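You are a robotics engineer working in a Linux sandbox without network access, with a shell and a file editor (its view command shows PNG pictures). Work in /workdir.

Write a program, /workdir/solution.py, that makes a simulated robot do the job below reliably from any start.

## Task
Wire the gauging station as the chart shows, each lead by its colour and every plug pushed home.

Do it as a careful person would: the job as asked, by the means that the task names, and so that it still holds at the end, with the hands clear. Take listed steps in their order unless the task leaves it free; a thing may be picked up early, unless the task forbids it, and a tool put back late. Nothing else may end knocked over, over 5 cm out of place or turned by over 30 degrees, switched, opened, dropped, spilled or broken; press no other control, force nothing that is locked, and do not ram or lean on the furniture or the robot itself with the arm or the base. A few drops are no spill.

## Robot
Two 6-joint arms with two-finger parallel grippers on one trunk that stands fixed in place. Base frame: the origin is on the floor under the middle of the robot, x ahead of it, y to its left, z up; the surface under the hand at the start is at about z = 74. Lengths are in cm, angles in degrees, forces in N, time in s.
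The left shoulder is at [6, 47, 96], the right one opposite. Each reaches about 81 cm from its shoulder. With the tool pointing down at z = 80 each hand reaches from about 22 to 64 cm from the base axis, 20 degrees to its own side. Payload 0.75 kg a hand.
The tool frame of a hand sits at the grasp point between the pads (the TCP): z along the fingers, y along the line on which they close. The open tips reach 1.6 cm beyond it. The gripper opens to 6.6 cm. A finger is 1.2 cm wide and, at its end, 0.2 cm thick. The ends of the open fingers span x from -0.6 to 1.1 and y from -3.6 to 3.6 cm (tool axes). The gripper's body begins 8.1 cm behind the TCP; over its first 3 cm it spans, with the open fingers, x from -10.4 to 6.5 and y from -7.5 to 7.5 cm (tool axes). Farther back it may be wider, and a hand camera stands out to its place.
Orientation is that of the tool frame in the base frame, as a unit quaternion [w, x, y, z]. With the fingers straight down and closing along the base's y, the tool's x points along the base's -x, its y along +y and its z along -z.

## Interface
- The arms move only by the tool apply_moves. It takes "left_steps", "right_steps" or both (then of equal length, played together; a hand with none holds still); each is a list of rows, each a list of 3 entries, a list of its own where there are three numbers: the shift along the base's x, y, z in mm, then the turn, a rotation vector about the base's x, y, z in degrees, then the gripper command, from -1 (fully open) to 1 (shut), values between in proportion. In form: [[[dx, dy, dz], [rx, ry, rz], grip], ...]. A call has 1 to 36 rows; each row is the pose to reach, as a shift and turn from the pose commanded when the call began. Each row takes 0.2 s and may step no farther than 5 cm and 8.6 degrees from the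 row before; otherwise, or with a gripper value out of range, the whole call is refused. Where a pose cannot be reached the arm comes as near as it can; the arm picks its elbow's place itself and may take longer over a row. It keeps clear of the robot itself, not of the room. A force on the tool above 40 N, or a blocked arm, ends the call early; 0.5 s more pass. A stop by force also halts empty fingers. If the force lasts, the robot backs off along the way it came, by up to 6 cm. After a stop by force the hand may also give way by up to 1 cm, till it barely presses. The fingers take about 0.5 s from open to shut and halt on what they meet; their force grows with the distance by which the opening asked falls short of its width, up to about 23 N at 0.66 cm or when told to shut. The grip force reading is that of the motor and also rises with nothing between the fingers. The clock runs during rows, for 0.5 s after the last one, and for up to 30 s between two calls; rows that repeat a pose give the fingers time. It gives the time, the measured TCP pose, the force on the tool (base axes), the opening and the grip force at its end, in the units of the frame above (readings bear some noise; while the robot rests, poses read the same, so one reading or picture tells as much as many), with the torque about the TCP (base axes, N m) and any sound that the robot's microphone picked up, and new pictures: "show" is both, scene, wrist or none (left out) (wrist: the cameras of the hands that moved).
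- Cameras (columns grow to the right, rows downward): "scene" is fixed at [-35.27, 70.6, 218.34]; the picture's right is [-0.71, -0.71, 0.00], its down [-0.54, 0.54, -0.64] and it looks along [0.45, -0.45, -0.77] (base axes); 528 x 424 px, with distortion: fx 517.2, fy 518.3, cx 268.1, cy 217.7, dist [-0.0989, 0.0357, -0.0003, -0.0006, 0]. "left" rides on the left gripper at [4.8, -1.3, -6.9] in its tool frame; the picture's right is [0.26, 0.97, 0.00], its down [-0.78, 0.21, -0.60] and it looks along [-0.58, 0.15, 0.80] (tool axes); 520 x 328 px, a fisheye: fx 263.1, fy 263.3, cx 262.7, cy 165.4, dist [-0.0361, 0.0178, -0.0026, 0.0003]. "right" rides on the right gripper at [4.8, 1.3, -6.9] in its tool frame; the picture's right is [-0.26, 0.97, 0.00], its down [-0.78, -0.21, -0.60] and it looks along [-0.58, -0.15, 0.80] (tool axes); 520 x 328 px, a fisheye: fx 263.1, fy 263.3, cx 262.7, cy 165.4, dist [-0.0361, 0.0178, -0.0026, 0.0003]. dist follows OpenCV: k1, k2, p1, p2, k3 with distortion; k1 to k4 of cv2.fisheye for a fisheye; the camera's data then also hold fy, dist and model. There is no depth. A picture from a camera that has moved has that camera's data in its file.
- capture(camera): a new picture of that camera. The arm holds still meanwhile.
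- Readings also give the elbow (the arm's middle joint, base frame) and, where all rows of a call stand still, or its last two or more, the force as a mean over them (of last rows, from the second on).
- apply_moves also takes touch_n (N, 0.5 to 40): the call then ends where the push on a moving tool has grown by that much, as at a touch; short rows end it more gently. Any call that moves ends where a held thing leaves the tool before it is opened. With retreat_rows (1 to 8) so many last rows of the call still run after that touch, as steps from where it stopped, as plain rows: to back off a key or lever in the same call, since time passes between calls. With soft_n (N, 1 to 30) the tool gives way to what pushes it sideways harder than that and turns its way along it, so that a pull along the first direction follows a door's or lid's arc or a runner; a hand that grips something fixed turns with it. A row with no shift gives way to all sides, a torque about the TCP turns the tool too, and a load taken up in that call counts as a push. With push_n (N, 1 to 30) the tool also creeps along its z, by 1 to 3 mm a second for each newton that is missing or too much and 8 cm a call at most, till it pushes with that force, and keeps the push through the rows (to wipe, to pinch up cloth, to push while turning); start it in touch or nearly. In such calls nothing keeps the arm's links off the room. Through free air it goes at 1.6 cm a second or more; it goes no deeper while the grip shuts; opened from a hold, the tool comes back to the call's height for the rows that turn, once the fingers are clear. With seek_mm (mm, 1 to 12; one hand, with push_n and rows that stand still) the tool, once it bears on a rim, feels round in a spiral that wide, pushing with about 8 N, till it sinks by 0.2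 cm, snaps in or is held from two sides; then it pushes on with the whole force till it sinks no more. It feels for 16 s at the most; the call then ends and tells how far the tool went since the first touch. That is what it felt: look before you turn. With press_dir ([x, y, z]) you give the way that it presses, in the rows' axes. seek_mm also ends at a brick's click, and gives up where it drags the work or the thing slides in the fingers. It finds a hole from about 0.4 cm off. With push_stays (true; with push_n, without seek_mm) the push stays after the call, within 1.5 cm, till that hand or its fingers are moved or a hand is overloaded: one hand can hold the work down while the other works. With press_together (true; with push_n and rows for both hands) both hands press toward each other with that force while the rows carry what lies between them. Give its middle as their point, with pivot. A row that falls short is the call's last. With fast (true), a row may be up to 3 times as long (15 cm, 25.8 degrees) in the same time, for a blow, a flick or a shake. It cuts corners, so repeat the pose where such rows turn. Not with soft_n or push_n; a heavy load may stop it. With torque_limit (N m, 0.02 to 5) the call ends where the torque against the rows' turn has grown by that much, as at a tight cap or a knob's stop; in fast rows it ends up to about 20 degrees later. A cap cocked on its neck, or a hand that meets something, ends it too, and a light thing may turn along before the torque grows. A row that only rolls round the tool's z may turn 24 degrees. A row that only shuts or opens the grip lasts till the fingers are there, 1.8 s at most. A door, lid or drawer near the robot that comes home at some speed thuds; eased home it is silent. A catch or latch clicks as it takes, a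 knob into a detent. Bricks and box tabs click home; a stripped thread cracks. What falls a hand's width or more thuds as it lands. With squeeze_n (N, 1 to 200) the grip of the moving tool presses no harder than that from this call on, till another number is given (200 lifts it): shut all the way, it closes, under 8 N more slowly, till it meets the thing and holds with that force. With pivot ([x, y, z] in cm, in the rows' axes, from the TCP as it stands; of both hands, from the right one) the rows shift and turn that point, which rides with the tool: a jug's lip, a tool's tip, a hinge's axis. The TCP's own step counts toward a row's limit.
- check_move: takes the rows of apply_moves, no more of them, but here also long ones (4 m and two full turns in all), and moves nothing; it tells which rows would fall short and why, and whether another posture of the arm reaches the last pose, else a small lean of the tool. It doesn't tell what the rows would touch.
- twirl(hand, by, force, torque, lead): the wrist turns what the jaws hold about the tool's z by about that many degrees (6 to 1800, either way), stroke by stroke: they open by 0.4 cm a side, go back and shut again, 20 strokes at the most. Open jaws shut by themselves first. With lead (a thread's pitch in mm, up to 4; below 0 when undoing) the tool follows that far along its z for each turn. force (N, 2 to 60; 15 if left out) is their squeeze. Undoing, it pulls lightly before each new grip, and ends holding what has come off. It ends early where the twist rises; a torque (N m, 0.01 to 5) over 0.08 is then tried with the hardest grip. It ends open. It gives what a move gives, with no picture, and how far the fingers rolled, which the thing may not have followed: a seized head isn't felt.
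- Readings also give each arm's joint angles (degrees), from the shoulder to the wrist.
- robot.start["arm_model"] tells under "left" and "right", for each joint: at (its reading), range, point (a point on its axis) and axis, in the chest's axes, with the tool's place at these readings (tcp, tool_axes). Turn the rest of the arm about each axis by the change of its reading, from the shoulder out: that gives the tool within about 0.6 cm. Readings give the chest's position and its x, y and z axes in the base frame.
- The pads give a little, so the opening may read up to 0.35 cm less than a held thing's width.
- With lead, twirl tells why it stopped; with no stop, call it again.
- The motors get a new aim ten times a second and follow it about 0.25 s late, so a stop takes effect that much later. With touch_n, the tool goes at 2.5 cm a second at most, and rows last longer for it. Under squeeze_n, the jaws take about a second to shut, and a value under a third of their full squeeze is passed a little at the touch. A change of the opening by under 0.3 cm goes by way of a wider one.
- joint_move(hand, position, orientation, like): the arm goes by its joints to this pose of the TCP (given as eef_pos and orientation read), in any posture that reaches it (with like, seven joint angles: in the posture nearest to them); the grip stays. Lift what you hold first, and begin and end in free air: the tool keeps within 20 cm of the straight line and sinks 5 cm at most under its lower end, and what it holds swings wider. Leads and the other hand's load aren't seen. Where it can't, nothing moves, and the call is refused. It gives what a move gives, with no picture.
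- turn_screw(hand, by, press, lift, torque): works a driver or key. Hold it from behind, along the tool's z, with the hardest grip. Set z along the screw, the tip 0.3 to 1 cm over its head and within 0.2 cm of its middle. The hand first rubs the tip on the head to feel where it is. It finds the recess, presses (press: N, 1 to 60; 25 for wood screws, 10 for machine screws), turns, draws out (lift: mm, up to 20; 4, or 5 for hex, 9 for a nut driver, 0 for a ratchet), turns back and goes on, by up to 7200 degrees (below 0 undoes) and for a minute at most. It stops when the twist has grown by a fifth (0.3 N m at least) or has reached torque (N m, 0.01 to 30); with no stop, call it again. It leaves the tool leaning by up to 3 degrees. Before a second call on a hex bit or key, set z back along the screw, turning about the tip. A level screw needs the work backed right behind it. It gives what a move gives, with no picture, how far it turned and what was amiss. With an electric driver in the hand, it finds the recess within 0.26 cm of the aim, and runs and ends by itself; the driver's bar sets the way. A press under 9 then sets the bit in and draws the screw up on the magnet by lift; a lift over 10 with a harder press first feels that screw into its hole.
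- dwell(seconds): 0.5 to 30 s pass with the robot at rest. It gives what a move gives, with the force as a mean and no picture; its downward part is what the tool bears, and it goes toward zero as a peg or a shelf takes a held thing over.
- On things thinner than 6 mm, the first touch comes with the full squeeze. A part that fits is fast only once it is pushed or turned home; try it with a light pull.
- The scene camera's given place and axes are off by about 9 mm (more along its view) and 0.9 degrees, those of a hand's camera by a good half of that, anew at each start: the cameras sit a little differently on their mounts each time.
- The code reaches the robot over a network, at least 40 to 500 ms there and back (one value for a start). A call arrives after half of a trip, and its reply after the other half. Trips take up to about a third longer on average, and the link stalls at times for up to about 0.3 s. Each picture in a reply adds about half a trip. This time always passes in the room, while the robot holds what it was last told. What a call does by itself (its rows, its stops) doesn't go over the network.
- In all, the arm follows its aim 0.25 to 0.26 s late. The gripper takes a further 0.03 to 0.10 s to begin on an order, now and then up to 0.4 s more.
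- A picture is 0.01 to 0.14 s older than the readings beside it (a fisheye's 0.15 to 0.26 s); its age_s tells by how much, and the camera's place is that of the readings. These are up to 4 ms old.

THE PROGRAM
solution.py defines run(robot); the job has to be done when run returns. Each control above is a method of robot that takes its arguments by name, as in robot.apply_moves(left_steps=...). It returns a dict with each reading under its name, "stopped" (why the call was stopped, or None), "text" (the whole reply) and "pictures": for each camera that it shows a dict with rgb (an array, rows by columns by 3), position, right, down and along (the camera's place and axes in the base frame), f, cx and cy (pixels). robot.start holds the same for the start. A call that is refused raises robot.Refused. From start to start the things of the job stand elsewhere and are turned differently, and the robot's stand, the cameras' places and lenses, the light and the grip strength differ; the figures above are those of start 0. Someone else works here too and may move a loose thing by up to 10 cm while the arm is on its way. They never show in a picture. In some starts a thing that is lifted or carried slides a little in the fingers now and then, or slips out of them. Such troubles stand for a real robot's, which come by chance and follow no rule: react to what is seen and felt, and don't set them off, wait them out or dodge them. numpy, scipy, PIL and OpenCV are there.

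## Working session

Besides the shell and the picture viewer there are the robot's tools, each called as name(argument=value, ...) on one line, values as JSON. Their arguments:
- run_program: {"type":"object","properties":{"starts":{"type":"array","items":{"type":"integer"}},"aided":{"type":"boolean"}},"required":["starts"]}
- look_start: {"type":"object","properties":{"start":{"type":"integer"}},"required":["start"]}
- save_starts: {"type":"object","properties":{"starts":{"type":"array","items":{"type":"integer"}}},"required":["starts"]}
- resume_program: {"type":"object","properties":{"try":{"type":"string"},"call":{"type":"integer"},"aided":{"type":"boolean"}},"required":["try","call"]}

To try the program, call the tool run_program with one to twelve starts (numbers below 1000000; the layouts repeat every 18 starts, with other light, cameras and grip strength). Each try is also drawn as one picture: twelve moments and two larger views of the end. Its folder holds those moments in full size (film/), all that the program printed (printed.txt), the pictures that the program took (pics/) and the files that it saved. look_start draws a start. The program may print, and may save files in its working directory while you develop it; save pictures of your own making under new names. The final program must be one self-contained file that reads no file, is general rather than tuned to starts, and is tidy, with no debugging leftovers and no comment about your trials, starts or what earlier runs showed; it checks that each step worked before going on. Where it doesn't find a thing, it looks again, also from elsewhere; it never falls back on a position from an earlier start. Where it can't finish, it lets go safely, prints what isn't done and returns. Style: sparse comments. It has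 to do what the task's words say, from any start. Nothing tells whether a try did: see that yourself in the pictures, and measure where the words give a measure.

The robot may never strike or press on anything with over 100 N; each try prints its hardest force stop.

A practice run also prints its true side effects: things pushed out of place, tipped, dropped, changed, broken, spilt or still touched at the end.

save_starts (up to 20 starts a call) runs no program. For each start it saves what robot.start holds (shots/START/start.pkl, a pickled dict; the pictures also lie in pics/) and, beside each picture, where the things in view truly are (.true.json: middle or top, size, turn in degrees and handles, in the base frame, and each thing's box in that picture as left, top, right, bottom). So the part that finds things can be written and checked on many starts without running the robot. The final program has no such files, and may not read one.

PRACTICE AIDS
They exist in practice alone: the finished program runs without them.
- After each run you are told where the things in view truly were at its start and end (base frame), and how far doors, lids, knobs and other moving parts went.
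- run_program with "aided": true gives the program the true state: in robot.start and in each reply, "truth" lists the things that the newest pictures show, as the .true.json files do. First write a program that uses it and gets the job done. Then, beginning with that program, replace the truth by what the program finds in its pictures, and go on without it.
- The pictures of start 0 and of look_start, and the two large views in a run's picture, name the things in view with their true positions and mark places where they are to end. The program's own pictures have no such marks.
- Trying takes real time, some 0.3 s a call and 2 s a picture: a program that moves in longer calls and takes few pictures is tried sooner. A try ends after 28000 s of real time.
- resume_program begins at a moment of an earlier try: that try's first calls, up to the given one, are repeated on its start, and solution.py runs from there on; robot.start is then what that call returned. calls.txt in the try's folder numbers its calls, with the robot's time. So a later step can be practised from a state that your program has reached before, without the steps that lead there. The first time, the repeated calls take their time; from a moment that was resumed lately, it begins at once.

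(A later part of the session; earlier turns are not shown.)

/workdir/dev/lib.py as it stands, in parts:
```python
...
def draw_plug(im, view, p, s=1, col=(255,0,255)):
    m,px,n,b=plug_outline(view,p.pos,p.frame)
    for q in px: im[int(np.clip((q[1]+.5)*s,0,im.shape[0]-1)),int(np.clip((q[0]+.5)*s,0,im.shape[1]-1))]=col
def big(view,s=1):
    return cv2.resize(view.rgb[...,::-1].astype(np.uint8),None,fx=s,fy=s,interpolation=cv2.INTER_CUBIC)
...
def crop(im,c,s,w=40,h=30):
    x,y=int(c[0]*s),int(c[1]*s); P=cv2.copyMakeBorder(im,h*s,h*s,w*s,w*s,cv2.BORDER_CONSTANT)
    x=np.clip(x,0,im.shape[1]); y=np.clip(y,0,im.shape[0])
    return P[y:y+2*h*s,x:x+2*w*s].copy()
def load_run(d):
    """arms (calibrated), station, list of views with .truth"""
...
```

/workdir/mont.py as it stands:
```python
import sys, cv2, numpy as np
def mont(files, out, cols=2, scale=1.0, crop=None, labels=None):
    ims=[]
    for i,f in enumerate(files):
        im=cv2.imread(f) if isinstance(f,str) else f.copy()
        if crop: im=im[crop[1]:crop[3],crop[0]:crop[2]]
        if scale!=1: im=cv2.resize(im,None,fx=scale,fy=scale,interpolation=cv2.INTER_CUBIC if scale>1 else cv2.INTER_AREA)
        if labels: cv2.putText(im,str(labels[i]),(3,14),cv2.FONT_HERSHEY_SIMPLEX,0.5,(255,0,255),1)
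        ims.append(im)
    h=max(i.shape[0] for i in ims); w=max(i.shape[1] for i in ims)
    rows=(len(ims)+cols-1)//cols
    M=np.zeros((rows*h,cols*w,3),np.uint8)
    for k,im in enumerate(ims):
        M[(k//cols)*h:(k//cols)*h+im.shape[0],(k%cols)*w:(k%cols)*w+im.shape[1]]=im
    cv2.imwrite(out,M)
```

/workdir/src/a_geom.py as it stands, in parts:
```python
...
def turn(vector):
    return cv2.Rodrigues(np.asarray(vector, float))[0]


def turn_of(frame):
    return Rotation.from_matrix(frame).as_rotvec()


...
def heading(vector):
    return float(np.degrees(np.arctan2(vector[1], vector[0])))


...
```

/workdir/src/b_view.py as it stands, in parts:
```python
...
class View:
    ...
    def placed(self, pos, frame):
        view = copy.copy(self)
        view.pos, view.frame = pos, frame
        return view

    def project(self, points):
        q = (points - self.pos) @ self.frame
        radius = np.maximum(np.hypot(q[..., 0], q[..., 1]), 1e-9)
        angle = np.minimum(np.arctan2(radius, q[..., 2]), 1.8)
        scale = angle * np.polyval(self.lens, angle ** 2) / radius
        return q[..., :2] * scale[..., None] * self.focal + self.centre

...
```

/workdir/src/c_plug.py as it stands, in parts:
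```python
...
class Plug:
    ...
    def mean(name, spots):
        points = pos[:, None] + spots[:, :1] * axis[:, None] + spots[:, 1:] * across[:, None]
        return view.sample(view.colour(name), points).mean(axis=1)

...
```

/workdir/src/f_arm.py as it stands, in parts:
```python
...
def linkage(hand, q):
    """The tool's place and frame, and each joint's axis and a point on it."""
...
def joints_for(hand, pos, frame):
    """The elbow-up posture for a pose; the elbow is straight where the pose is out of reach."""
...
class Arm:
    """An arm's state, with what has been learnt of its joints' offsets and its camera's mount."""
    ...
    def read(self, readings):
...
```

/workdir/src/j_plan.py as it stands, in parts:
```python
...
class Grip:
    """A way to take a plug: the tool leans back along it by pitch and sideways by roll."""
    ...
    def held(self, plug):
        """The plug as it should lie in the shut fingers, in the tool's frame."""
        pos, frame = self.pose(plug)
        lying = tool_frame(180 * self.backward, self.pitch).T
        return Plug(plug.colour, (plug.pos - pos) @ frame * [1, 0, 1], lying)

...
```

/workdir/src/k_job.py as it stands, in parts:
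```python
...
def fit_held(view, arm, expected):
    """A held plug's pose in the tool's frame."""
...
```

```bash
cd /workdir; cut -c1-210 runs/012_start1/printed.txt
```

```text
red A [48.53 16.98 74.64] 84 left 20 -21
  hover (array([-0.23,  0.35, -0.22]), 4.575236207347743, 0.9774265885353088, np.float32(2.8264332))
  down [-0.   -0.03  0.21]
  down [ 0.05 -0.08  0.2 ]
  width 1.4
  held [0.04 0.04 0.13] [ 0.47 -6.03 -1.91] 0.82 ring [-0.08  0.04 -0.04] 1.0 roll 6
  front [-0.05 -0.19  0.25]
   true [48.2, 28.2, 78.5] 86 est [48.16 28.6  78.21] rel [-2.94 -0.2   0.25] call 30
   STOP 31 stopped in row 2 (left hand): it sank and bears again, or is held from two sides; the commanded pose is now the measured one
  pressed [ 1.64  0.05 -0.34] ['snap'] ['t: 73.2', 'the left tool went since the first touch: [1.21, 0.36, -0.11]', 'heard: snap', 'stopped in row 2 (left hand): it sank and bears again, or is held from two sid
   true [50.0, 28.5, 78.2] 85 est [50.25 28.93 77.79] rel [-0.85  0.13 -0.17] call 32
red 2 [45.84 -9.25 74.72] -67 right 24 14
  hover (array([ 0.29, -0.16, -0.42]), 0.5816026574349138, 0.9558854103088379, np.float32(2.8058853))
  down [0.18 0.18 0.56]
  down [0.16 0.16 0.46]
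  width 1.4
  held [-0.27  0.03 -0.08] [ 0.36 -4.28  0.02] 0.82 ring [-0.12  0.14 -0.12] 0.69 roll 12
  front [-0.07  0.13 -0.16]
   true [48.2, -1.5, 78.0] 86 est [48.18 -1.01 77.72] rel [-2.97  0.11 -0.16] call 47
   STOP 48 stopped in row 2 (right hand): it sank and bears again, or is held from two sides; the commanded pose is now the measured one
  pressed [ 1.4   0.1  -0.26] ['snap'] ['t: 107.5', 'the right tool went since the first touch: [0.65, -0.01, -0.1]', 'heard: snap', 'stopped in row 2 (right hand): it sank and bears again, or is held from two 
   true [50.1, -1.6, 78.0] 90 est [50.06 -1.05 77.67] rel [-1.1   0.08 -0.21] call 49
yellow 3 [ 45.41 -13.85  74.58] -70 right 24 14
  hover (array([-0.08, -0.39, -0.2 ]), -5.131917996425443, 0.9300699234008789, np.float32(2.7795115))
  down [-0.18  0.17  0.22]
  down [-0.14  0.23  0.2 ]
  width 1.4
  held [0.17 0.01 0.3 ] [-0.05 -8.33  0.44] 0.79 ring [-0.04  0.11 -0.12] 0.71 roll 6
  front [-0.13  0.06 -0.12]
   true [48.2, -7.0, 78.1] 86 est [48.22 -6.47 77.75] rel [-3.03  0.05 -0.13] call 64
   STOP 65 stopped in row 2 (right hand): the force on the tool passed its limit at 40 N (the readings are from after the stop); the commanded pose is now the me
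  pressed [ 1.42  0.1  -0.45] ['snap'] ['t: 142.5', 'the right tool went since the first touch: [0.67, 0.01, -0.21]', 'heard: snap', 'stops so far: 1, the hardest at 40 N', 'stopped in row 2 (right hand): the f
   true [50.1, -6.9, 78.0] 91 est [50.18 -6.43 77.54] rel [-1.07  0.08 -0.34] call 66
yellow B [41.43 29.41 74.71] 84 left 24 0
  hover (array([-0.11,  0.74, -0.56]), -1.814106287819584, 0.932330846786499, np.float32(2.51301))
  hover (array([ 0.05, -0.37,  0.33]), 0.6370977036120706, 0.9178082346916199, np.float32(2.633532))
  down [0.03 0.08 0.36]
  down [-0.03  0.04 -0.01]
  width 1.4
  held [-0.01  0.04  0.04] [ 0.48 -4.36 -1.25] 0.81 ring [-0.06  0.05 -0.07] 1.0 roll 6
  front [-0.15 -0.04 -0.1 ]
   true [48.1, 22.3, 78.1] 86 est [48.08 22.76 77.83] rel [-3.06 -0.05 -0.1 ] call 83
   STOP 84 stopped in row 2 (left hand): it sank and bears again, or is held from two sides; the commanded pose is now the measured one
  pressed [ 1.47  0.05 -0.39] ['snap'] ['t: 180.6', 'the left tool went since the first touch: [0.67, 0.03, -0.2]', 'heard: snap', 'stops so far: 1, the hardest at 40 N', 'stopped in row 2 (left hand): it sank 
   true [50.1, 22.5, 78.0] 90 est [50.12 22.86 77.65] rel [-1.02  0.05 -0.28] call 85
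blue C [31.12 10.85 74.7 ] 103 left 20 7
  hover (array([-0.11,  0.14, -0.29]), -0.23506946516623373, 0.8321678042411804, np.float32(2.4748094))
  down [ 0.28 -0.18  1.15]
  down [-0.04  0.05  0.06]
  width 1.4
  held [-0.03  0.03  0.06] [ 0.97 -7.19 -1.2 ] 0.81 ring [-0.04  0.04 -0.06] 0.83 roll 0
  front [ 0.02 -0.27  0.36]
   true [48.4, 16.1, 78.6] 86 est [48.32 16.51 78.29] rel [-2.86 -0.29  0.36] call 101
   STOP 102 stopped in row 2 (left hand): the force on the tool passed its limit at 40 N (the readings are from after the stop); the commanded pose is now the mea
  pressed [ 0.47 -1.07 -0.35] [] ['t: 221.4', 'the left tool went since the first touch: [0.15, -0.46, -0.28]', 'stops so far: 2, the hardest at 40 N', 'stopped in row 2 (left hand): the force on the tool passe
   true [49.2, 15.4, 78.1] 82 est [49.17 15.84 77.73] rel [-2.02 -0.96 -0.21] call 103
blue C [48.79 16.72 74.73] 18 left 24 0
  hover (array([ 0.08,  0.32, -0.38]), 0.6394809681257634, 0.9927007555961609, np.float32(2.8300521))
  down [-0.07 -0.17  0.12]
  down [0.08 0.06 0.06]
  width 1.4
  held [-0.21  0.04  0.11] [ 0.78 -4.4  -0.38] 0.8 ring [-0.05  0.06 -0.09] 1.0 roll 0
  front [ 0.03  0.   -0.1 ]
   true [48.4, 16.4, 78.1] 86 est [48.31 16.81 77.81] rel [-2.87 -0.   -0.1 ] call 118
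   STOP 119 stopped in row 2 (left hand): it sank and bears again, or is held from two sides; the commanded pose is now the measured one
  pressed [ 1.43  0.03 -0.33] ['snap'] ['t: 253.3', 'the left tool went since the first touch: [0.71, 0.02, -0.17]', 'heard: snap', 'stops so far: 2, the hardest at 40 N', 'stopped in row 2 (left hand): it sank
   true [50.1, 16.5, 78.0] 90 est [50.11 16.86 77.69] rel [-1.07  0.05 -0.22] call 120
blue 1 [38.27 -8.26 74.59] -72 left 28 7
  hover (array([-0.  , -0.47, -0.28]), 0.1191638215818216, 0.859869658946991, np.float32(2.629312))
  down [ 0.07 -0.12  0.54]
  down [ 0.13 -0.26  0.47]
  width 1.4
  held [-0.43  0.07 -0.11] [ 2.22  0.06 -0.84] 0.79 ring [-0.09  0.03 -0.08] 0.71 roll -6
  front [-0.02  0.04 -0.12]
   true [48.2, 3.8, 78.1] 87 est [48.24  4.15 77.8 ] rel [-2.92  0.02 -0.12] call 135
   STOP 136 stopped in row 2 (left hand): the force on the tool passed its limit at 40 N (the readings are from after the stop); the commanded pose is now the mea
  pressed [ 1.56  0.02 -0.38] ['snap'] ['t: 286.3', 'the left tool went since the first touch: [0.75, 0.0, -0.15]', 'heard: snap', 'stops so far: 3, the hardest at 40 N', 'stopped in row 2 (left hand): the forc
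   true [50.1, 3.8, 78.0] 90 est [50.23  4.18 77.66] rel [-0.93  0.05 -0.26] call 137
white DATA [ 38.21 -38.92  74.66] -105 right 20 0
  hover (array([-0.01, -0.22, -0.11]), -0.06446265819262464, 0.9888759851455688, np.float32(2.7494526))
  down [ 0.1  -0.09  0.03]
  down [-0.04  0.04 -0.03]
  width 1.4
  held [ 0.2   0.01 -0.03] [ 0.4  -4.83  0.21] 0.75 ring [ 0.27 -0.16 -0.19] 1.0 roll -18
  front [-0.04  0.19 -0.12]
   true [48.4, -42.3, 78.0] 86 est [ 48.86 -41.85  77.68] rel [-2.95  0.18 -0.12] call 154
   STOP 155 stopped in row 2 (right hand): it sank and bears again, or is held from two sides; the commanded pose is now the measured one
  pressed [ 1.35 -0.09 -0.38] ['snap'] ['t: 324.4', 'the right tool went since the first touch: [0.69, -0.12, -0.19]', 'heard: snap', 'stops so far: 3, the hardest at 40 N', 'stopped in row 2 (right hand): it s
   true [50.1, -42.5, 78.0] 90 est [ 50.66 -42.09  77.54] rel [-1.15 -0.06 -0.26] call 156
white PRINT [42.29 -9.41 74.64] 62 right 20 7
  hover (array([-0.33,  0.13, -0.1 ]), 6.770022235794457, 0.9081239700317383, np.float32(2.412337))
  down [-0.08 -0.07 -0.01]
  width 1.4
  held [0.17 0.02 0.05] [ 0.62 -4.07  1.93] 0.78 ring [ 0.1   0.05 -0.15] 1.0 roll 0
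  front [-0.04  0.13 -0.1 ]
   true [48.3, -17.6, 78.1] 86 est [ 48.5  -17.17  77.75] rel [-2.94  0.12 -0.1 ] call 169
   STOP 170 stopped in row 2 (right hand): it sank and bears again, or is held from two sides; the commanded pose is now the measured one
  pressed [ 1.36  0.07 -0.37] ['snap'] ['t: 355.4', 'the right tool went since the first touch: [0.65, -0.02, -0.19]', 'heard: snap', 'stops so far: 3, the hardest at 40 N', 'stopped in row 2 (right hand): it s
   true [50.1, -17.7, 78.0] 90 est [ 50.3  -17.25  77.58] rel [-1.14  0.05 -0.27] call 171
green KEY [ 38.94 -31.62  74.66] -84 right 20 0
  hover (array([-0.09, -0.16, -0.21]), 2.329469210463955, 0.9432077407836914, np.float32(2.7497659))
  down [0.1  0.08 0.25]
  down [0.06 0.1  0.1 ]
  width 1.52
  held [0.56 0.01 0.13] [-0.37 -3.39  1.7 ] 0.76 ring [ 0.12  0.01 -0.16] 1.0 roll -6
  front [ 0.05  0.05 -0.  ]
   true [48.3, -29.4, 78.2] 90 est [ 48.71 -28.93  77.84] rel [-2.84  0.04  0.  ] call 187
   STOP 188 stopped in row 2 (right hand): it sank and bears again, or is held from two sides; the commanded pose is now the measured one
  pressed [ 1.45 -0.01 -0.39] ['snap'] ['t: 396.2', 'the right tool went since the first touch: [0.64, -0.04, -0.19]', 'heard: snap', 'stops so far: 3, the hardest at 40 N', 'stopped in row 2 (right hand): it s
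   true [50.1, -29.4, 78.0] 91 est [ 50.5  -28.99  77.56] rel [-1.05 -0.02 -0.28] call 189
green KEY [35.77 -4.14 74.66] 87 right 20 0
  hover (array([-0.25,  0.17, -0.25]), 2.377208629678023, 0.9723403453826904, np.float32(2.6333666))
  down [ 0.05 -0.03  0.05]
  width 1.4
  held [-0.1   0.01  0.11] [-0.33 -5.95  2.29] 0.8 ring [ 0.04  0.1  -0.14] 1.0 roll 0
  front [-0.27  0.08 -0.58]
   true [48.1, -12.3, 77.6] 86 est [ 48.17 -11.83  77.28] rel [-3.18  0.06 -0.58] call 202
   STOP 203 stopped in row 2 (right hand): the force on the tool passed its limit at 40 N (the readings are from after the stop); the commanded pose is now the me
  pressed [ 0.48  1.19 -1.49] [] ['t: 433.2', 'the right tool went since the first touch: [0.17, 0.61, -0.38]', 'stops so far: 4, the hardest at 40 N', 'stopped in row 2 (right hand): the force on the tool pass
   true [49.1, -11.4, 76.9] 79 est [ 49.34 -10.84  76.56] rel [-2.01  1.05 -1.3 ] call 204
green KEY [ 49.1  -10.12  74.67] 21 right 32 7
  hover (array([ 0.26,  0.16, -0.34]), -2.1333746627745604, 0.9732550978660583, np.float32(2.7788777))
  down [ 0.04 -0.04  0.12]
  down [0.06 0.05 0.13]
  width 1.4
  held [-0.19 -0.01  0.1 ] [ 0.79 -2.27  1.86] 0.8 ring [ 0.07  0.11 -0.14] 1.0 roll 0
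  front [-0.12  0.09  0.02]
   true [48.2, -12.3, 78.2] 88 est [ 48.38 -11.79  77.87] rel [-3.02  0.08  0.02] call 219
   STOP 220 stopped in row 2 (right hand): it sank and bears again, or is held from two sides; the commanded pose is now the measured one
  pressed [ 1.36  0.03 -0.24] ['snap'] ['t: 465.5', 'the right tool went since the first touch: [0.57, 0.01, -0.11]', 'heard: snap', 'stops so far: 4, the hardest at 40 N', 'stopped in row 2 (right hand): it sa
   true [50.1, -12.3, 78.0] 90 est [ 50.26 -11.85  77.66] rel [-1.14  0.03 -0.19] call 221
```

View /workdir/runs/012_start1/film.png

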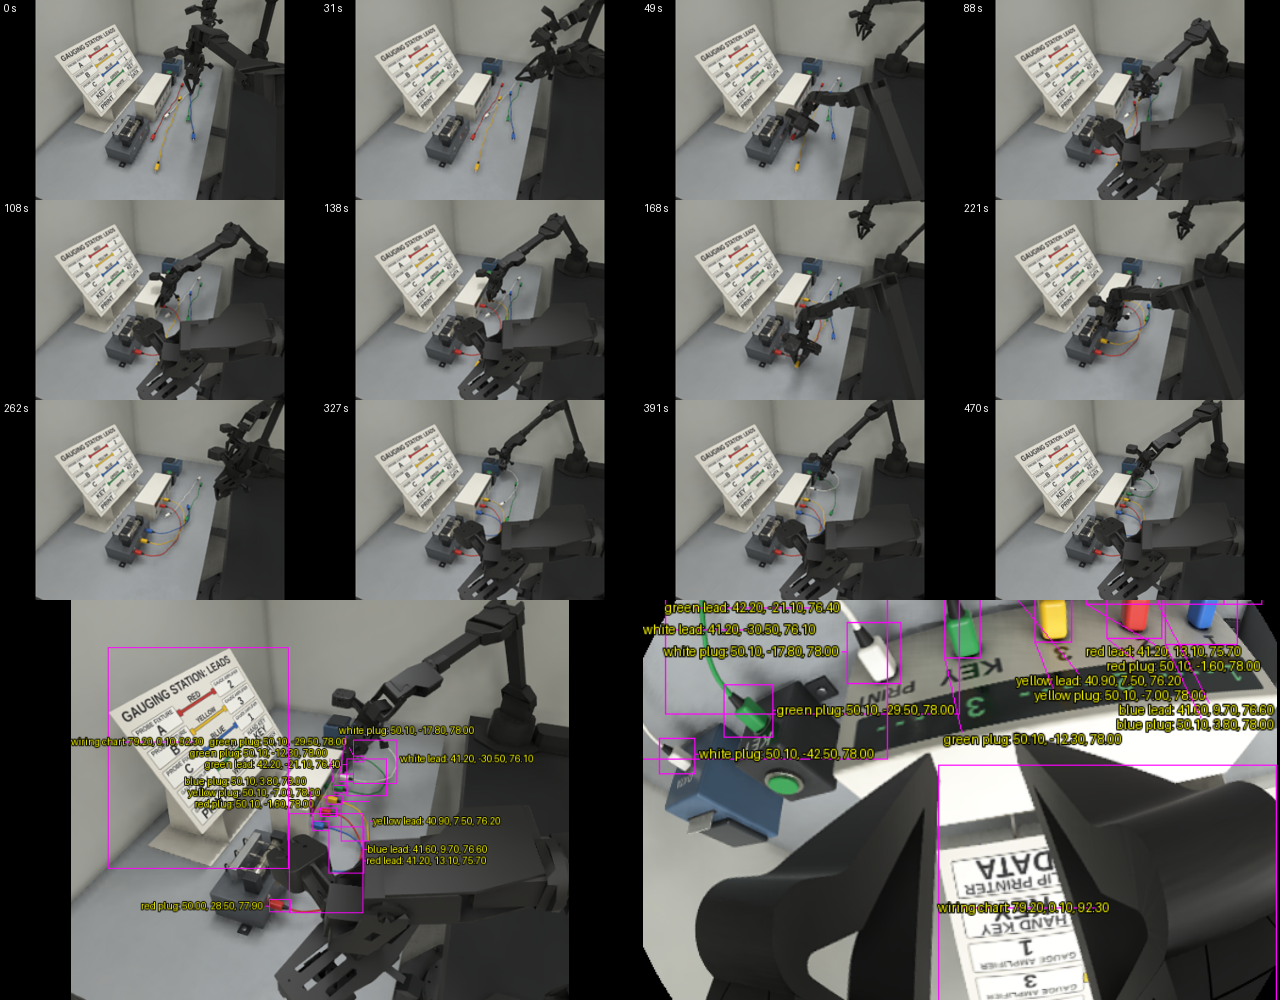

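```bash
cd /workdir && cat > dev/b1.py <<'E'
from lib import *
d=sys.argv[1]; hand=sys.argv[2]
S,L=pickle.load(open(d+'/log.pkl','rb'))
a=Arm(hand,S); cmd=linkage(hand,a.joints)[:2]; prev=joints_for(hand,*cmd)
for k,(n,kw,r) in enumerate(L):
    if n!='apply_moves': continue
    snd=re.findall(r'^heard: (.*)', r['text'], re.MULTILINE)
    before=a.joints; a.read(r)
    if hand+'_steps' not in kw: continue
    rows=kw[hand+'_steps']
    Q=[joints_for(hand,cmd[0]+np.array(w[0])/10,turn(np.radians(w[1]))@cmd[1]) for w in rows]
    cmd=linkage(hand,Q[-1])[:2]
    if r['stopped']: cmd=linkage(hand,a.joints)[:2]
    q=joints_for(hand,*cmd)
    Q=np.array([prev]+Q); prev=q
    # last monotone run per joint
    run=[]
    for j in range(6):
        dq=np.diff(Q[:,j]); dq=dq[np.abs(dq)>1e-5]; t=0
        for x in dq[::-1]:
            if t==0 or np.sign(x)==np.sign(t): t+=x
            else: break
        run.append(t)
    if len(sys.argv)>3 and not int(sys.argv[3])<=k+1<=int(sys.argv[4]): continue
    print(k+1,len(rows),'z%.1f'%cmd[0][2],'run',np.degrees(run).round(1),'moved',np.degrees(a.joints-before).round(1),'lag',np.degrees(q-a.joints).round(2),snd,'STOP' if r['stopped'] else '')
E
python3 dev/b1.py runs/012_start1 left 20 140 | cut -c1-190; grep -c . runs/012_start1/calls.txt; python3 - <<'E'
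import pickle,re
S,L=pickle.load(open('/workdir/runs/012_start1/log.pkl','rb'))
last=None
for k,(n,kw,r) in enumerate(L):
    s=re.findall(r'^heard: (.*)', r['text'], re.MULTILINE)
    if s: print(k+1,s,end='; ')
    for t in r.get('truth',[]):
        if t['name']=='red plug' and t['centre'][1]>20 and (t['centre'],t['tilt'])!=last: last=(t['centre'],t['tilt']); print(k+1,last,end='; ')
E
```

```text
20 1 z80.4 run [ 0.3 -1.7  0.6 -1.  -1.7  1.1] moved [ 0.1 -0.   0.  -0.9 -0.8  0.8] lag [ 0.65 -1.17  0.56 -1.05 -2.05  0.61] [] 
22 8 z75.8 run [ 2.1  7.1 -3.4  1.3 -2.6 -5. ] moved [ 2.2  5.5 -2.2  1.  -3.1 -4.4] lag [ 0.53  0.42 -0.63 -0.67 -1.57  0.06] [] 
23 2 z75.5 run [-0.3  0.6 -0.6  0.1  1.  -0.1] moved [-0.2  0.3 -0.5  0.4  0.6 -0.4] lag [ 0.43  0.68 -0.77 -0.98 -1.1   0.42] [] 
24 2 z75.3 run [ 0.2  0.3 -0.2 -0.4  0.1  0.6] moved [ 0.   0.1 -0.2 -0.2  0.1  0.5] lag [ 0.59  0.86 -0.72 -1.17 -1.16  0.53] [] 
25 5 z75.3 run [0. 0. 0. 0. 0. 0.] moved [-0.1  0.2 -0.3  0.1  0.3 -0.3] lag [ 0.68  0.67 -0.47 -1.29 -1.5   0.85] [] 
26 22 z79.2 run [ 17.    8.6  -5.6   2.1 -28.2  -2.4] moved [ 13.  -22.5  33.5  -6.3 -25.7 103.1] lag [ 0.04  1.38 -1.63  0.45  0.43 -0.48] [] 
27 2 z79.8 run [-0.5 -1.6  1.7  2.6 -1.2 -2. ] moved [-0.   0.   0.6  1.7 -1.1 -0.8] lag [-0.43 -0.22 -0.57  1.41  0.36 -1.69] [] 
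29 9 z79.5 run [  4.9   5.1 -10.5 -11.3   7.6  13.1] moved [  4.4   3.7  -9.6 -10.3   7.5  11.9] lag [ 0.11  1.21 -1.49  0.47  0.52 -0.5 ] [] 
31 2 z79.4 run [0. 0. 0. 0. 0. 0.] moved [ 2.1  4.7 -8.6 -4.2  6.8  8.4] lag [ 0.  0. -0.  0.  0. -0.] ['snap'] STOP
33 5 z79.4 run [0. 0. 0. 0. 0. 0.] moved [-0.  -0.   0.1 -0.  -0.1  0.1] lag [ 0.02  0.04 -0.09  0.03  0.09 -0.15] [] 
34 8 z91.2 run [ -2.1 -14.9  -1.5  -2.6  14.6   2.7] moved [ -1.9 -13.6  -0.8  -2.4  14.8   2.1] lag [-0.12 -1.28  0.29 -0.21 -0.16  0.46] [] 
35 13 z101.2 run [-40.7 -25.3  -1.9   4.5   2.7 -12.5] moved [-40.5 -25.8  15.7   2.3  -0.9 -12.1] lag [-0.36 -0.75  0.07 -0.13  0.1   0.2 ] [] 
38 21 z100.0 run [ 83.    6.4  -4.5 -22.3  12.   91.5] moved [ 83.  -20.7  18.2 -23.9  12.3  91.8] lag [-0.4  -0.38  0.88  1.45 -0.91 -0.09] [] 
52 15 z99.6 run [-83.9  28.8 -23.6  23.1   1.1 -92.5] moved [-83.7  21.2 -17.3  24.5 -11.1 -92.4] lag [-0.66  0.59 -0.21  0.12  0.24 -0.22] [] 
55 21 z100.0 run [ 83.5   6.2  -4.8 -23.1  10.9  92.1] moved [ 83.2 -21.9  18.  -24.3  10.7  91.9] lag [-0.32 -0.14  0.68  1.4  -0.73 -0.02] [] 
69 15 z99.6 run [-83.3  28.8 -23.6  22.8   1.1 -91.8] moved [-83.4  21.9 -17.8  24.6 -10.8 -92. ] lag [-0.28  0.42  0.   -0.32  0.14  0.19] [] 
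72 22 z79.5 run [ 32.4  35.9  12.8   9.7 -18.9 -88. ] moved [ 31.3  36.8 -10.7   7.7   3.8 -88.7] lag [ 0.74 -0.46  2.05 -0.9  -2.82  0.89] [] 
73 1 z80.3 run [ 0.7 -1.6  0.4 -1.5 -1.4  1.7] moved [ 0.6 -0.1  0.5 -1.2 -1.6  1.3] lag [ 0.85 -2.02  1.99 -1.22 -2.6   1.28] [] 
75 3 z80.1 run [ 0.6 -0.9  2.2  1.5 -2.2  0.9] moved [ 0.6 -0.8  2.1  1.2 -1.9  0.7] lag [ 0.84 -2.07  2.11 -0.85 -2.86  1.48] [] 
77 7 z75.4 run [-0.   6.2 -0.6  1.8 -5.7 -3.2] moved [ 0.9  4.4  1.   1.8 -5.5 -2.6] lag [ 0.85 -0.27  1.37 -0.89 -3.07  0.9 ] [] 
78 2 z75.1 run [-0.2  0.7 -0.5 -0.6 -0.   0.1] moved [-0.   0.5 -0.1 -0.1 -0.4 -0.5] lag [ 0.68 -0.12  0.98 -1.38 -2.73  1.51] [] 
79 5 z75.1 run [0. 0. 0. 0. 0. 0.] moved [ 0.  -0.  -0.  -0.1 -0.2 -0. ] lag [ 0.64 -0.09  0.99 -1.3  -2.56  1.52] [] 
80 21 z78.8 run [  0.9   8.4  -5.8  10.6 -26.7  -1.8] moved [ -4.4  -5.9   2.7   8.1 -20.1  70.3] lag [ 0.28  0.42 -0.3  -1.25 -0.3   1.37] [] 
82 9 z79.0 run [ 4.4  2.6 -6.4 -7.1  3.6 10. ] moved [ 4.3  2.7 -6.3 -7.1  3.2  9.7] lag [ 0.38  0.4  -0.4  -1.3   0.16  1.65] [] 
84 2 z79.0 run [0. 0. 0. 0. 0. 0.] moved [ 1.9  3.4 -6.8 -3.7  4.4  6. ] lag [0. 0. 0. 0. 0. 0.] ['snap'] STOP
86 5 z79.0 run [0. 0. 0. 0. 0. 0.] moved [-0.  -0.   0.   0.1 -0.  -0. ] lag [ 0.01  0.02 -0.03 -0.13  0.03  0.  ] [] 
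87 8 z91.3 run [ -2.6 -15.4  -1.7  -3.9  14.4   4.2] moved [ -2.2 -14.3   0.3  -4.1  14.    4.4] lag [-0.39 -1.1  -0.27  0.09  0.4  -0.14] [] 
88 12 z101.0 run [-32.5 -26.9  -0.6   0.9   4.6  -3.2] moved [-32.5 -27.3  16.8  -3.4   3.3   0. ] lag [-0.41 -0.72  0.28 -0.    0.33 -0.28] [] 
91 22 z85.7 run [  14.5   -3.6   15.3    0.   -12.4 -111.5] moved [  13.7   52.5  -49.5  -13.    35.9 -111.9] lag [ 0.38 -3.22  3.56 -1.25 -3.37  0.14] [] 
92 4 z80.5 run [  0.6   1.4  11.5   0.1 -12.2  -0.2] moved [  0.6  -1.7  12.5  -0.7 -12.5   1.1] lag [ 0.38 -2.09  2.64 -1.36 -3.02  0.5 ] [] 
94 7 z76.2 run [-0.4  2.7  4.3 -0.1 -7.5 -0.6] moved [-0.   1.1  4.4 -0.3 -7.4 -0.5] lag [-0.05 -0.48  2.46 -1.2  -3.14  0.47] [] 
95 2 z75.3 run [-0.2  1.7 -1.3  0.4  0.4  0.2] moved [-0.4  1.5 -0.3  0.5  0.1 -0.5] lag [ 0.12 -0.33  1.48 -1.34 -2.85  1.18] [] 
96 5 z75.3 run [0. 0. 0. 0. 0. 0.] moved [ 0.   0.  -0.1 -0.1  0.   0.2] lag [ 0.11 -0.38  1.58 -1.27 -2.87  0.93] [] 
97 22 z79.1 run [ 11.6   8.2  -6.1  19.6 -42.5   0. ] moved [ 11.7 -13.6  18.4  18.2 -36.8  99.6] lag [ 0.06  0.71 -0.5   0.07 -0.29 -0.01] [] 
98 2 z79.8 run [-0.4 -1.8  2.5  3.3 -2.3 -3.2] moved [-0.  -0.1  1.9  3.2 -2.7 -3.1] lag [-0.28 -0.98  0.12  0.14  0.03 -0.1 ] [] 
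100 9 z79.7 run [  5.9   4.9 -11.  -12.8   8.6  15. ] moved [  5.5   3.4 -10.2 -12.3   8.   14.4] lag [ 0.16  0.52 -0.67 -0.34  0.6   0.49] [] 
102 2 z79.3 run [0. 0. 0. 0. 0. 0.] moved [ 0.7  4.2 -7.5 -3.3  6.3  5.9] lag [0. 0. 0. 0. 0. 0.] [] STOP
104 5 z79.3 run [0. 0. 0. 0. 0. 0.] moved [ 0.  -0.   0.  -0.1 -0.1  0.3] lag [-0.01  0.   -0.03  0.13  0.09 -0.3 ] [] 
105 8 z91.4 run [ -1.9 -13.7  -1.8  -1.   13.4  -0.7] moved [ -1.5 -12.   -1.1  -1.   14.2  -0.1] lag [-0.4  -1.69  0.71  0.08 -0.66 -0.26] [] 
106 12 z100.9 run [-30.3 -34.7  31.7   8.7   2.8  -6.6] moved [-29.9 -35.5  31.    8.2  -5.2  -3.6] lag [-0.79 -0.84  1.35  0.57 -0.2  -1.4 ] [] 
109 14 z79.9 run [ 25.4  43.7  -2.1  15.4 -13.3 -37.7] moved [ 24.6  42.2 -18.4  16.5 -14.4 -39.2] lag [ 0.02  0.63 -0.54 -0.53 -0.3   0.17] [] 
111 8 z75.3 run [ 1.6  6.6 -2.5  1.4 -4.2 -2.4] moved [ 1.4  6.4 -2.4  1.4 -4.2 -1.5] lag [ 0.2   0.77 -0.55 -0.53 -0.28  0.2 ] [] 
112 2 z75.2 run [ 0.2  0.1 -0.   0.1  0.2 -0.1] moved [ 0.3  0.  -0.   0.1 -0.3  0. ] lag [ 0.1   0.87 -0.53 -0.56  0.15  0.12] [] 
113 2 z75.0 run [-0.2  0.1  0.1 -0.2  0.3 -0.1] moved [-0.1  0.1 -0.1  0.3  0.6 -0.6] lag [-0.    0.85 -0.3  -1.01 -0.11  0.67] [] 
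114 5 z75.0 run [0. 0. 0. 0. 0. 0.] moved [-0.1  0.1 -0.1  0.   0.   0. ] lag [ 0.08  0.78 -0.2  -1.02 -0.11  0.65] [] 
115 13 z78.9 run [  3.    8.3  -6.    1.5 -12.6  -1.2] moved [ -2.3 -10.2  11.6  -2.5  -7.7  16.5] lag [ 0.12  0.96 -0.81 -0.07 -0.07  0.04] [] 
117 9 z78.8 run [  5.3   3.3  -7.6 -10.7   4.   14.5] moved [  5.3   3.5  -7.7 -10.3   3.7  14.2] lag [ 0.1   0.75 -0.63 -0.44  0.23  0.34] [] 
119 2 z79.1 run [0. 0. 0. 0. 0. 0.] moved [ 1.7  3.3 -6.9 -3.8  5.2  6. ] lag [ 0. -0. -0. -0.  0.  0.] ['snap'] STOP
121 5 z79.1 run [0. 0. 0. 0. 0. 0.] moved [ 0.1 -0.   0.1 -0.1 -0.2  0.3] lag [-0.06  0.02 -0.06  0.14  0.19 -0.33] [] 
122 8 z91.4 run [ -2.3 -15.   -1.8  -2.7  13.6   2.6] moved [ -2.1 -13.5   0.4  -2.4  13.8   2.2] lag [-0.22 -1.45  0.13 -0.13 -0.03  0.05] [] 
123 12 z101.1 run [-29.1 -31.3  24.5   2.1   5.9  -2.6] moved [-28.1 -31.9  23.5   0.4   3.6   2.3] lag [-1.19 -0.87  1.16  0.82  0.13 -1.68] [] 
126 13 z80.3 run [  9.1  53.2 -37.2  -0.1 -29.1   0.1] moved [  8.5  52.3 -36.1 -14.9 -28.   58.6] lag [-0.58  0.06  0.09  3.14 -0.89 -3.34] [] 
128 7 z76.2 run [ 0.5  8.3 -7.9 -0.3 -2.3  0.7] moved [-0.   7.8 -8.   2.3 -0.9 -2.5] lag [-0.57  0.54  0.2   3.28 -0.99 -3.5 ] [] 
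129 2 z75.7 run [-0.   0.5  0.   0.3 -0.1 -0.2] moved [ 0.   0.2 -0.1 -0.1 -0.9  0.2] lag [-0.64  0.83  0.28  3.72 -0.15 -3.83] [] 
130 2 z75.0 run [-0.2  0.3  0.3  0.   1.  -0.3] moved [-0.1  0.  -0.1  0.6  0.5 -1.4] lag [-0.69  1.13  0.72  3.19  0.32 -2.75] [] 
131 5 z75.0 run [0. 0. 0. 0. 0. 0.] moved [-0.2  0.  -0.1 -0.   0.3  0.3] lag [-0.49  1.09  0.78  3.24 -0.   -3.  ] [] 
132 20 z78.3 run [ 6.2  8.2 -7.4 -0.3 -1.3  1.5] moved [  5.5  -8.7  12.3  28.1   9.9 -86.3] lag [ 0.2   0.52 -0.75 -1.02  0.17  0.57] [] 
134 10 z79.4 run [ 4.1  2.7 -4.  -2.6  1.3  3. ] moved [ 4.2  0.5 -2.7 -2.9 -2.9  3. ] lag [ 0.05  0.54 -0.99 -0.76  0.99  0.58] [] 
136 2 z79.4 run [0. 0. 0. 0. 0. 0.] moved [ 2.1  3.8 -8.3 -5.9  5.4  8.9] lag [-0.  0.  0.  0.  0. -0.] ['snap'] STOP
138 5 z79.4 run [0. 0. 0. 0. 0. 0.] moved [-0.1 -0.1  0.2  0.5 -0.4 -0.5] lag [ 0.08  0.06 -0.24 -0.5   0.4   0.49] [] 
139 8 z91.5 run [ -2.7 -14.8  -1.7  -2.2  10.7   3. ] moved [ -2.4 -13.1   3.   -2.4  11.1   2.2] lag [-0.22 -1.6   0.3  -0.19  0.03  0.12] [] 
140 12 z100.9 run [-18.7 -42.2  41.   -4.8   8.7  16.3] moved [-18.2 -42.9  39.4  -5.6   7.1  17.3] lag [-0.75 -0.86  1.9   0.65 -0.67 -0.8 ] [] 
223
26 ([45.1, 27.3, 78.2], 90); 27 ([45.2, 27.4, 78.0], 90); 29 ([48.2, 28.2, 78.5], 86); 31 ['snap']; 31 ([50.0, 28.5, 78.2], 85); 33 ([50.0, 28.5, 78.1], 88); 48 ['snap']; 65 ['snap']; 77 ([50.0, 28.5, 77.9], 93); 84 ['snap']; 119 ['snap']; 136 ['snap']; 155 ['snap']; 170 ['snap']; 188 ['snap']; 220 ['snap']; 
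```

```bash
cd /workdir && cat > dev/b2.py <<'E'
from lib import *
d=sys.argv[1]; hand=sys.argv[2]
S,L=pickle.load(open(d+'/log.pkl','rb'))
def told(r): return np.array(r[hand+'_eef_pos']),Rotation.from_quat(np.roll(r[hand+'_orientation'],-1)).as_matrix()
cmd=told(S); inc=cmd[1]
for k,(n,kw,r) in enumerate(L):
    if n!='apply_moves' or hand+'_steps' not in kw: continue
    rows=kw[hand+'_steps']; w=rows[-1]
    cmd=(cmd[0]+np.array(w[0])/10,turn(np.radians(w[1]))@cmd[1])
    p=np.zeros(3)
    for w in rows: inc=turn(np.radians(np.array(w[1])-p))@inc; p=np.array(w[1])
    m=told(r)
    if r['stopped']: cmd=m; inc=m[1]
    if int(sys.argv[3])<=k+1<=int(sys.argv[4]): print(k+1,len(rows),'yaw%4d'%heading(-m[1][:,0]),'dpos',cmd[0]-m[0],'drot',np.degrees(turn_of(cmd[1]@m[1].T)).round(1),'inc',np.degrees(turn_of(inc@m[1].T)).round(1), [l[:90] for l in r['text'].split('\n') if not l.startswith(('left', 'right', 'chest','t:','stop'))])
E
python3 dev/b2.py runs/012_start1 left 1 135 | cut -c1-190
```

```text
1 10 yaw   0 dpos [ 0.02 -0.22 -0.62] drot [0.2 0.4 0.4] inc [0.1 0.4 0.1] []
4 10 yaw   0 dpos [ 0.17 -0.42 -0.22] drot [-0.3  0.1  0.8] inc [-0.4  0.1  0.4] []
7 11 yaw  56 dpos [ 0.18 -0.24 -0.32] drot [-1.1  0.7  0.4] inc [-1.4 -2.2  1. ] []
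10 19 yaw -53 dpos [ 0.27  0.02 -0.13] drot [ 0.5 -1.6  0.7] inc [ 9.5 -4.8  1.8] []
13 13 yaw -13 dpos [ 0.07 -0.23 -0.1 ] drot [-0.1 -0.   0.9] inc [6.8 4.5 5.5] []
16 8 yaw -29 dpos [ 0.05  0.18 -0.07] drot [ 0.2 -0.3  0.5] inc [9.7 1.1 0.8] []
19 22 yaw  91 dpos [ 0.13  0.01 -0.64] drot [-1.   0.6  0.2] inc [-14.6   5.7  -4.2] []
20 1 yaw  91 dpos [ 0.42 -0.29  0.58] drot [-2.5 -0.4 -0.2] inc [-16.1   4.8  -4.8] []
22 8 yaw  95 dpos [ 0.54 -0.35 -0.24] drot [-1.8 -0.3  0.2] inc [-15.7   3.7  -4.6] []
23 2 yaw  96 dpos [ 0.34 -0.3  -0.44] drot [-1.4  0.2  0.2] inc [-15.2   4.2  -4.6] []
24 2 yaw  95 dpos [ 0.32 -0.16 -0.65] drot [-1.3  0.5  0.3] inc [-15.2   4.5  -4.4] []
25 5 yaw  96 dpos [ 0.33 -0.15 -0.62] drot [-1.6  0.6  0. ] inc [-15.5   4.6  -4.7] []
26 22 yaw   0 dpos [ 0.63 -0.22 -0.34] drot [ 0.3 -0.2  0.3] inc [ 6.6 13.8  2.7] []
27 2 yaw  -1 dpos [ 0.38 -0.31  0.49] drot [ 0.  -1.   0.2] inc [ 6.5 12.9  2.8] []
29 9 yaw   1 dpos [ 0.56 -0.05 -0.3 ] drot [ 0.4 -0.1  0.4] inc [ 6.5 14.1  2.4] []
31 2 yaw   0 dpos [0. 0. 0.] drot [0. 0. 0.] inc [0. 0. 0.] ['the left tool went since the first touch: [1.21, 0.36, -0.11]', 'heard: snap']
33 5 yaw  -1 dpos [0.03 0.02 0.01] drot [-0.  -0.   0.1] inc [-0.  -0.   0.1] []
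34 8 yaw  -1 dpos [-0.07 -0.16  0.87] drot [-0.5 -0.9 -0.5] inc [-0.5 -0.9 -0.5] []
35 13 yaw -28 dpos [-0.3  -0.    0.44] drot [-0.5 -0.2 -0.5] inc [-0.2 -0.2 -0.6] []
38 21 yaw -30 dpos [-0.22  0.28 -0.37] drot [ 1.5 -0.1 -0.5] inc [ 1.8  0.  -0.6] []
52 15 yaw -29 dpos [-0.34 -0.23 -0.27] drot [ 0.5  0.1 -0.5] inc [ 0.8  0.2 -0.6] []
55 21 yaw -30 dpos [-0.17  0.3  -0.37] drot [ 1.4  0.1 -0.4] inc [ 1.7  0.2 -0.5] []
69 15 yaw -29 dpos [-0.26 -0.09 -0.32] drot [ 0.4  0.4 -0.4] inc [ 0.7  0.5 -0.5] []
72 22 yaw  83 dpos [-0.31  0.35 -0.68] drot [-1.6  0.4 -0.3] inc [-8.2 -8.6 -1. ] []
73 1 yaw  83 dpos [-0.01  0.12  0.43] drot [-2.5 -0.6 -0.2] inc [-9.1 -9.6 -0.6] []
75 3 yaw  82 dpos [0.05 0.16 0.43] drot [-2.5 -0.7 -0.7] inc [-9.3 -9.5 -1.2] []
77 7 yaw  82 dpos [ 0.02  0.11 -0.53] drot [-2.1 -0.2 -0.1] inc [-8.8 -9.1 -0.6] []
78 2 yaw  83 dpos [-0.03 -0.12 -0.53] drot [-2.2  0.2 -0.4] inc [-8.9 -8.7 -0.8] []
79 5 yaw  83 dpos [-0.07 -0.08 -0.53] drot [-2.   0.3 -0.5] inc [-8.6 -8.7 -0.9] []
80 21 yaw  -1 dpos [ 0.03 -0.06 -0.28] drot [-0.3  0.6 -0.2] inc [-6.5  8.7  0.3] []
82 9 yaw   0 dpos [ 0.05  0.08 -0.24] drot [-0.1  0.8 -0.3] inc [-6.4  8.8  0.5] []
84 2 yaw   0 dpos [0. 0. 0.] drot [0. 0. 0.] inc [0. 0. 0.] ['the left tool went since the first touch: [0.67, 0.03, -0.2]', 'heard: snap']
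86 5 yaw   0 dpos [-0.01 -0.01 -0.01] drot [-0.   0.1  0.1] inc [-0.   0.1  0.1] []
87 8 yaw   0 dpos [-0.05 -0.31  1.06] drot [-0.5 -0.8 -0.2] inc [-0.5 -0.8 -0.2] []
88 12 yaw -28 dpos [-0.34  0.16  0.28] drot [-0.1  0.1 -0.1] inc [ 0.3 -0.1 -0.2] []
91 22 yaw  99 dpos [-0.1  -0.08  0.92] drot [-3.2 -0.6  0.6] inc [ -8.  -16.9   1.3] []
92 4 yaw  99 dpos [-0.1  -0.15  0.4 ] drot [-2.8 -0.3  0.6] inc [ -7.6 -16.5   1.8] []
94 7 yaw 100 dpos [-0.54  0.01 -0.76] drot [-1.6  0.3  0.2] inc [ -6.2 -16.    1.6] []
95 2 yaw 100 dpos [-0.21 -0.31 -0.52] drot [-2.2  0.3 -0.2] inc [ -7.  -16.    0.8] []
96 5 yaw 100 dpos [-0.22 -0.27 -0.52] drot [-2.1  0.2 -0. ] inc [ -6.9 -16.1   1.1] []
97 22 yaw   0 dpos [ 0.19 -0.12 -0.35] drot [ 0.  -0.1  0. ] inc [-7.4 13.9  0.1] []
98 2 yaw   1 dpos [ 0.01 -0.31  0.81] drot [-0.5 -0.6 -0.2] inc [-7.9 13.4 -0.6] []
100 9 yaw   2 dpos [ 0.1   0.03 -0.19] drot [ 0.3  0.5 -0. ] inc [-7.3 14.4  0.1] []
102 2 yaw   0 dpos [0. 0. 0.] drot [0. 0. 0.] inc [0. 0. 0.] ['the left tool went since the first touch: [0.15, -0.46, -0.28]']
104 5 yaw   0 dpos [0.01 0.03 0.01] drot [0.1 0.  0.2] inc [0.1 0.  0.2] []
105 8 yaw   0 dpos [-0.19 -0.29  1.17] drot [-1.1 -1.3 -0.2] inc [-1.1 -1.3 -0.2] []
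106 12 yaw -29 dpos [-0.54  0.38 -0.22] drot [ 0.1 -0.1  0.3] inc [0.2 0.  0.3] []
109 14 yaw  19 dpos [ 0.07 -0.25 -0.34] drot [-0.4  0.3  0. ] inc [-1.5  0.6 -0. ] []
111 8 yaw  19 dpos [ 0.12 -0.05 -0.48] drot [-0.3  0.3  0.2] inc [-1.4  0.7  0.2] []
112 2 yaw  19 dpos [-0.04  0.04 -0.6 ] drot [0.2 0.6 0.4] inc [-0.9  0.9  0.4] []
113 2 yaw  20 dpos [-0.25 -0.05 -0.71] drot [-0.   0.9 -0. ] inc [-1.1  1.2 -0.1] []
114 5 yaw  20 dpos [-0.24  0.03 -0.69] drot [-0.   0.9  0.1] inc [-1.1  1.2  0. ] []
115 13 yaw   1 dpos [ 0.25 -0.13 -0.44] drot [0.  0.1 0.1] inc [-0.9  0.9  0. ] []
117 9 yaw   1 dpos [ 0.08 -0.04 -0.4 ] drot [0.2 0.4 0.1] inc [-0.7  1.2  0.1] []
119 2 yaw   0 dpos [0. 0. 0.] drot [0. 0. 0.] inc [0. 0. 0.] ['the left tool went since the first touch: [0.71, 0.02, -0.17]', 'heard: snap']
121 5 yaw   0 dpos [-0.03  0.    0.  ] drot [0.2 0.  0.3] inc [0.2 0.  0.3] []
122 8 yaw   0 dpos [-0.08 -0.24  1.23] drot [-0.8 -0.9 -0.2] inc [-0.8 -0.9 -0.2] []
123 12 yaw -29 dpos [-0.71  0.31 -0.1 ] drot [ 0.2 -0.2  0.2] inc [ 0.4 -0.3  0.2] []
126 13 yaw -74 dpos [ 0.04 -0.21  0.02] drot [-0.  -1.3  0.8] inc [ 0.8 -1.6  0.9] []
128 7 yaw -74 dpos [-0.06 -0.06 -0.54] drot [ 0.3 -1.1  0.9] inc [ 1.1 -1.4  1. ] []
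129 2 yaw -74 dpos [-0.27  0.29 -1.08] drot [ 1.4 -0.7  0.9] inc [ 2.3 -1.   1. ] []
130 2 yaw -73 dpos [-0.62  0.65 -1.76] drot [ 2.6 -0.2  0.2] inc [ 3.5 -0.5  0.2] []
131 5 yaw -74 dpos [-0.38  0.7  -1.7 ] drot [ 2.3 -0.3  0.6] inc [ 3.1 -0.5  0.6] []
132 20 yaw   2 dpos [ 0.11 -0.12 -0.21] drot [-0.2  0.5  0.4] inc [-1.8  1.9 -0.2] []
134 10 yaw   6 dpos [ 0.06 -0.04 -0.15] drot [0.4 0.5 0.3] inc [-1.2  1.7 -0.3] []
```

```bash
cd /workdir && cat > dev/b3.py <<'E'
from lib import *
d=sys.argv[1]; hand=sys.argv[2]
S,L=pickle.load(open(d+'/log.pkl','rb')); boxes,cal=pickle.load(open(d+'/cal.pkl','rb'))
print(np.degrees(cal[hand][0]))
for f in (0,1,-1):
    a=Arm(hand,S); a.offsets=f*cal[hand][0]; cmd=a.pose; E=[]
    for k,(n,kw,r) in enumerate(L):
        if n!='apply_moves' or hand+'_steps' not in kw: continue
        a.read(r); w=kw[hand+'_steps'][-1]
        cmd=(cmd[0]+np.array(w[0])/10,turn(np.radians(w[1]))@cmd[1]); m=a.pose
        if r['stopped']: cmd=m
        E.append(np.r_[cmd[0]-m[0],np.degrees(turn_of(cmd[1]@m[1].T)),np.degrees(joints_for(hand,*cmd)-a.joints-a.offsets)])
    print(f,np.sqrt((np.array(E)**2).mean(0)))
E
python3 dev/b3.py runs/012_start1 left;python3 dev/b3.py runs/012_start1 right; for s in 2 5 6 9; do python3 dev/b3.py runs/011_start$s left; done
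```

```text
[-0.27  0.4  -0.3   1.94  1.75 -0.92]
0 [0.25 0.25 0.66 1.28 0.51 0.35 0.45 0.89 1.12 1.25 1.44 1.12]
1 [0.43 0.29 0.72 2.47 2.17 1.04 1.07 1.12 1.9  3.27 2.87 2.98]
-1 [0.31 0.28 0.65 0.96 1.82 0.66 0.5  1.   0.89 1.79 1.21 1.56]
[ 0.96  0.41 -0.21 -0.96 -0.48  1.53]
0 [0.24 0.27 0.79 1.05 0.66 0.39 0.67 0.88 0.97 1.24 1.39 1.15]
1 [0.45 0.28 0.85 0.86 1.07 0.85 0.81 1.27 1.56 2.08 1.37 2.19]
-1 [0.37 0.43 0.75 1.45 0.72 0.48 0.75 0.89 1.13 1.48 1.98 1.31]
[-0.31  0.09  0.17  0.99  1.07  1.15]
0 [0.16 0.22 0.33 0.7  0.74 0.54 0.47 0.79 0.73 1.06 0.89 1.15]
1 [0.25 0.21 0.42 1.02 1.95 1.47 0.86 0.97 1.09 2.5  1.94 2.59]
-1 [0.24 0.32 0.32 0.45 0.7  0.61 0.15 0.74 0.67 1.02 0.55 0.81]
[ 1.19 -0.5   0.46 -2.81  1.62  4.43]
0 [0.11 0.25 0.4  1.08 0.56 0.59 0.45 0.83 0.7  1.27 0.91 1.45]
1 [0.55 0.83 0.59 3.2  1.32 1.87 0.99 1.79 1.95 3.38 3.28 3.26]
-1 [0.67 0.43 0.57 1.47 1.48 2.9  0.64 1.68 2.21 2.77 3.43 3.25]
[ 0.47  0.13 -0.05 -1.83  1.05  2.38]
0 [0.18 0.28 0.35 0.79 0.74 0.53 0.42 0.83 0.94 1.19 0.84 1.21]
1 [0.29 0.64 0.46 2.06 1.03 1.12 0.86 1.04 1.31 2.78 1.89 2.52]
-1 [0.47 0.26 0.4  1.02 1.08 2.09 0.41 1.39 1.65 2.08 2.21 2.59]
[-1.56  0.25  0.08  1.96 -2.52  0.53]
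0 [0.25 0.22 0.38 0.66 0.85 0.75 0.44 1.1  0.88 1.29 1.   1.44]
1 [0.64 0.31 0.59 1.5  1.73 2.86 0.42 2.38 2.33 3.7  3.37 4.81]
-1 [0.47 0.59 0.33 2.57 1.85 1.47 0.91 1.01 1.35 3.53 2.79 3.33]
```

```bash
cd /workdir && cat > dev/b4.py <<'E'
from lib import *
d=sys.argv[1]
arms,S,V=load_run(d)
V={v.call:v for v in V}
print(list(V))
ims=[]
for c,col,pitch in ((28,'red',20),(81,'yellow',24)):
    v=V[c]; a=arms[v.hand]; a.width=v.width
    g=Grip(v.hand,pitch,0); exp=g.held(Plug(col,np.array([40,0,74.75]),np.eye(3)))
    h=fit_held(v,a,exp); print((h.pos-exp.pos)@exp.frame,np.degrees(turn_of(exp.frame.T@h.frame)),h.score)
    vt=v.placed(*a.mount); im=big(v,6); draw_plug(im,vt,h,6); 
    ims.append(crop(im,vt.project(h.pos)+[0,-15],6,55,75))
mont(ims,'v/a.png',2)
mont([big(V[c]) for c in (21,28,74,81)],'v/b.png',2)
E
python3 dev/b4.py runs/012_start1
```

```text
[2, 3, 5, 6, 8, 9, 11, 12, 14, 15, 17, 18, 21, 28, 30, 32, 36, 37, 39, 45, 47, 49, 53, 54, 56, 62, 64, 66, 70, 71, 74, 76, 81, 83, 85, 89, 90, 93, 99, 101, 103, 107, 108, 110, 116, 118, 120, 124, 125, 127, 133, 135, 137, 141, 142, 145, 152, 154, 156, 160, 161, 163, 167, 169, 171, 175, 176, 179, 185, 187, 189, 193, 194, 196, 200, 202, 204, 208, 209, 211, 217, 219, 221]
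[ 0.04  0.04 -0.17] [ 0.5  -6.01 -1.9 ] 0.8231707215309143
[-0.01  0.04  0.05] [ 0.46 -4.35 -1.27] 0.8121212124824524
```

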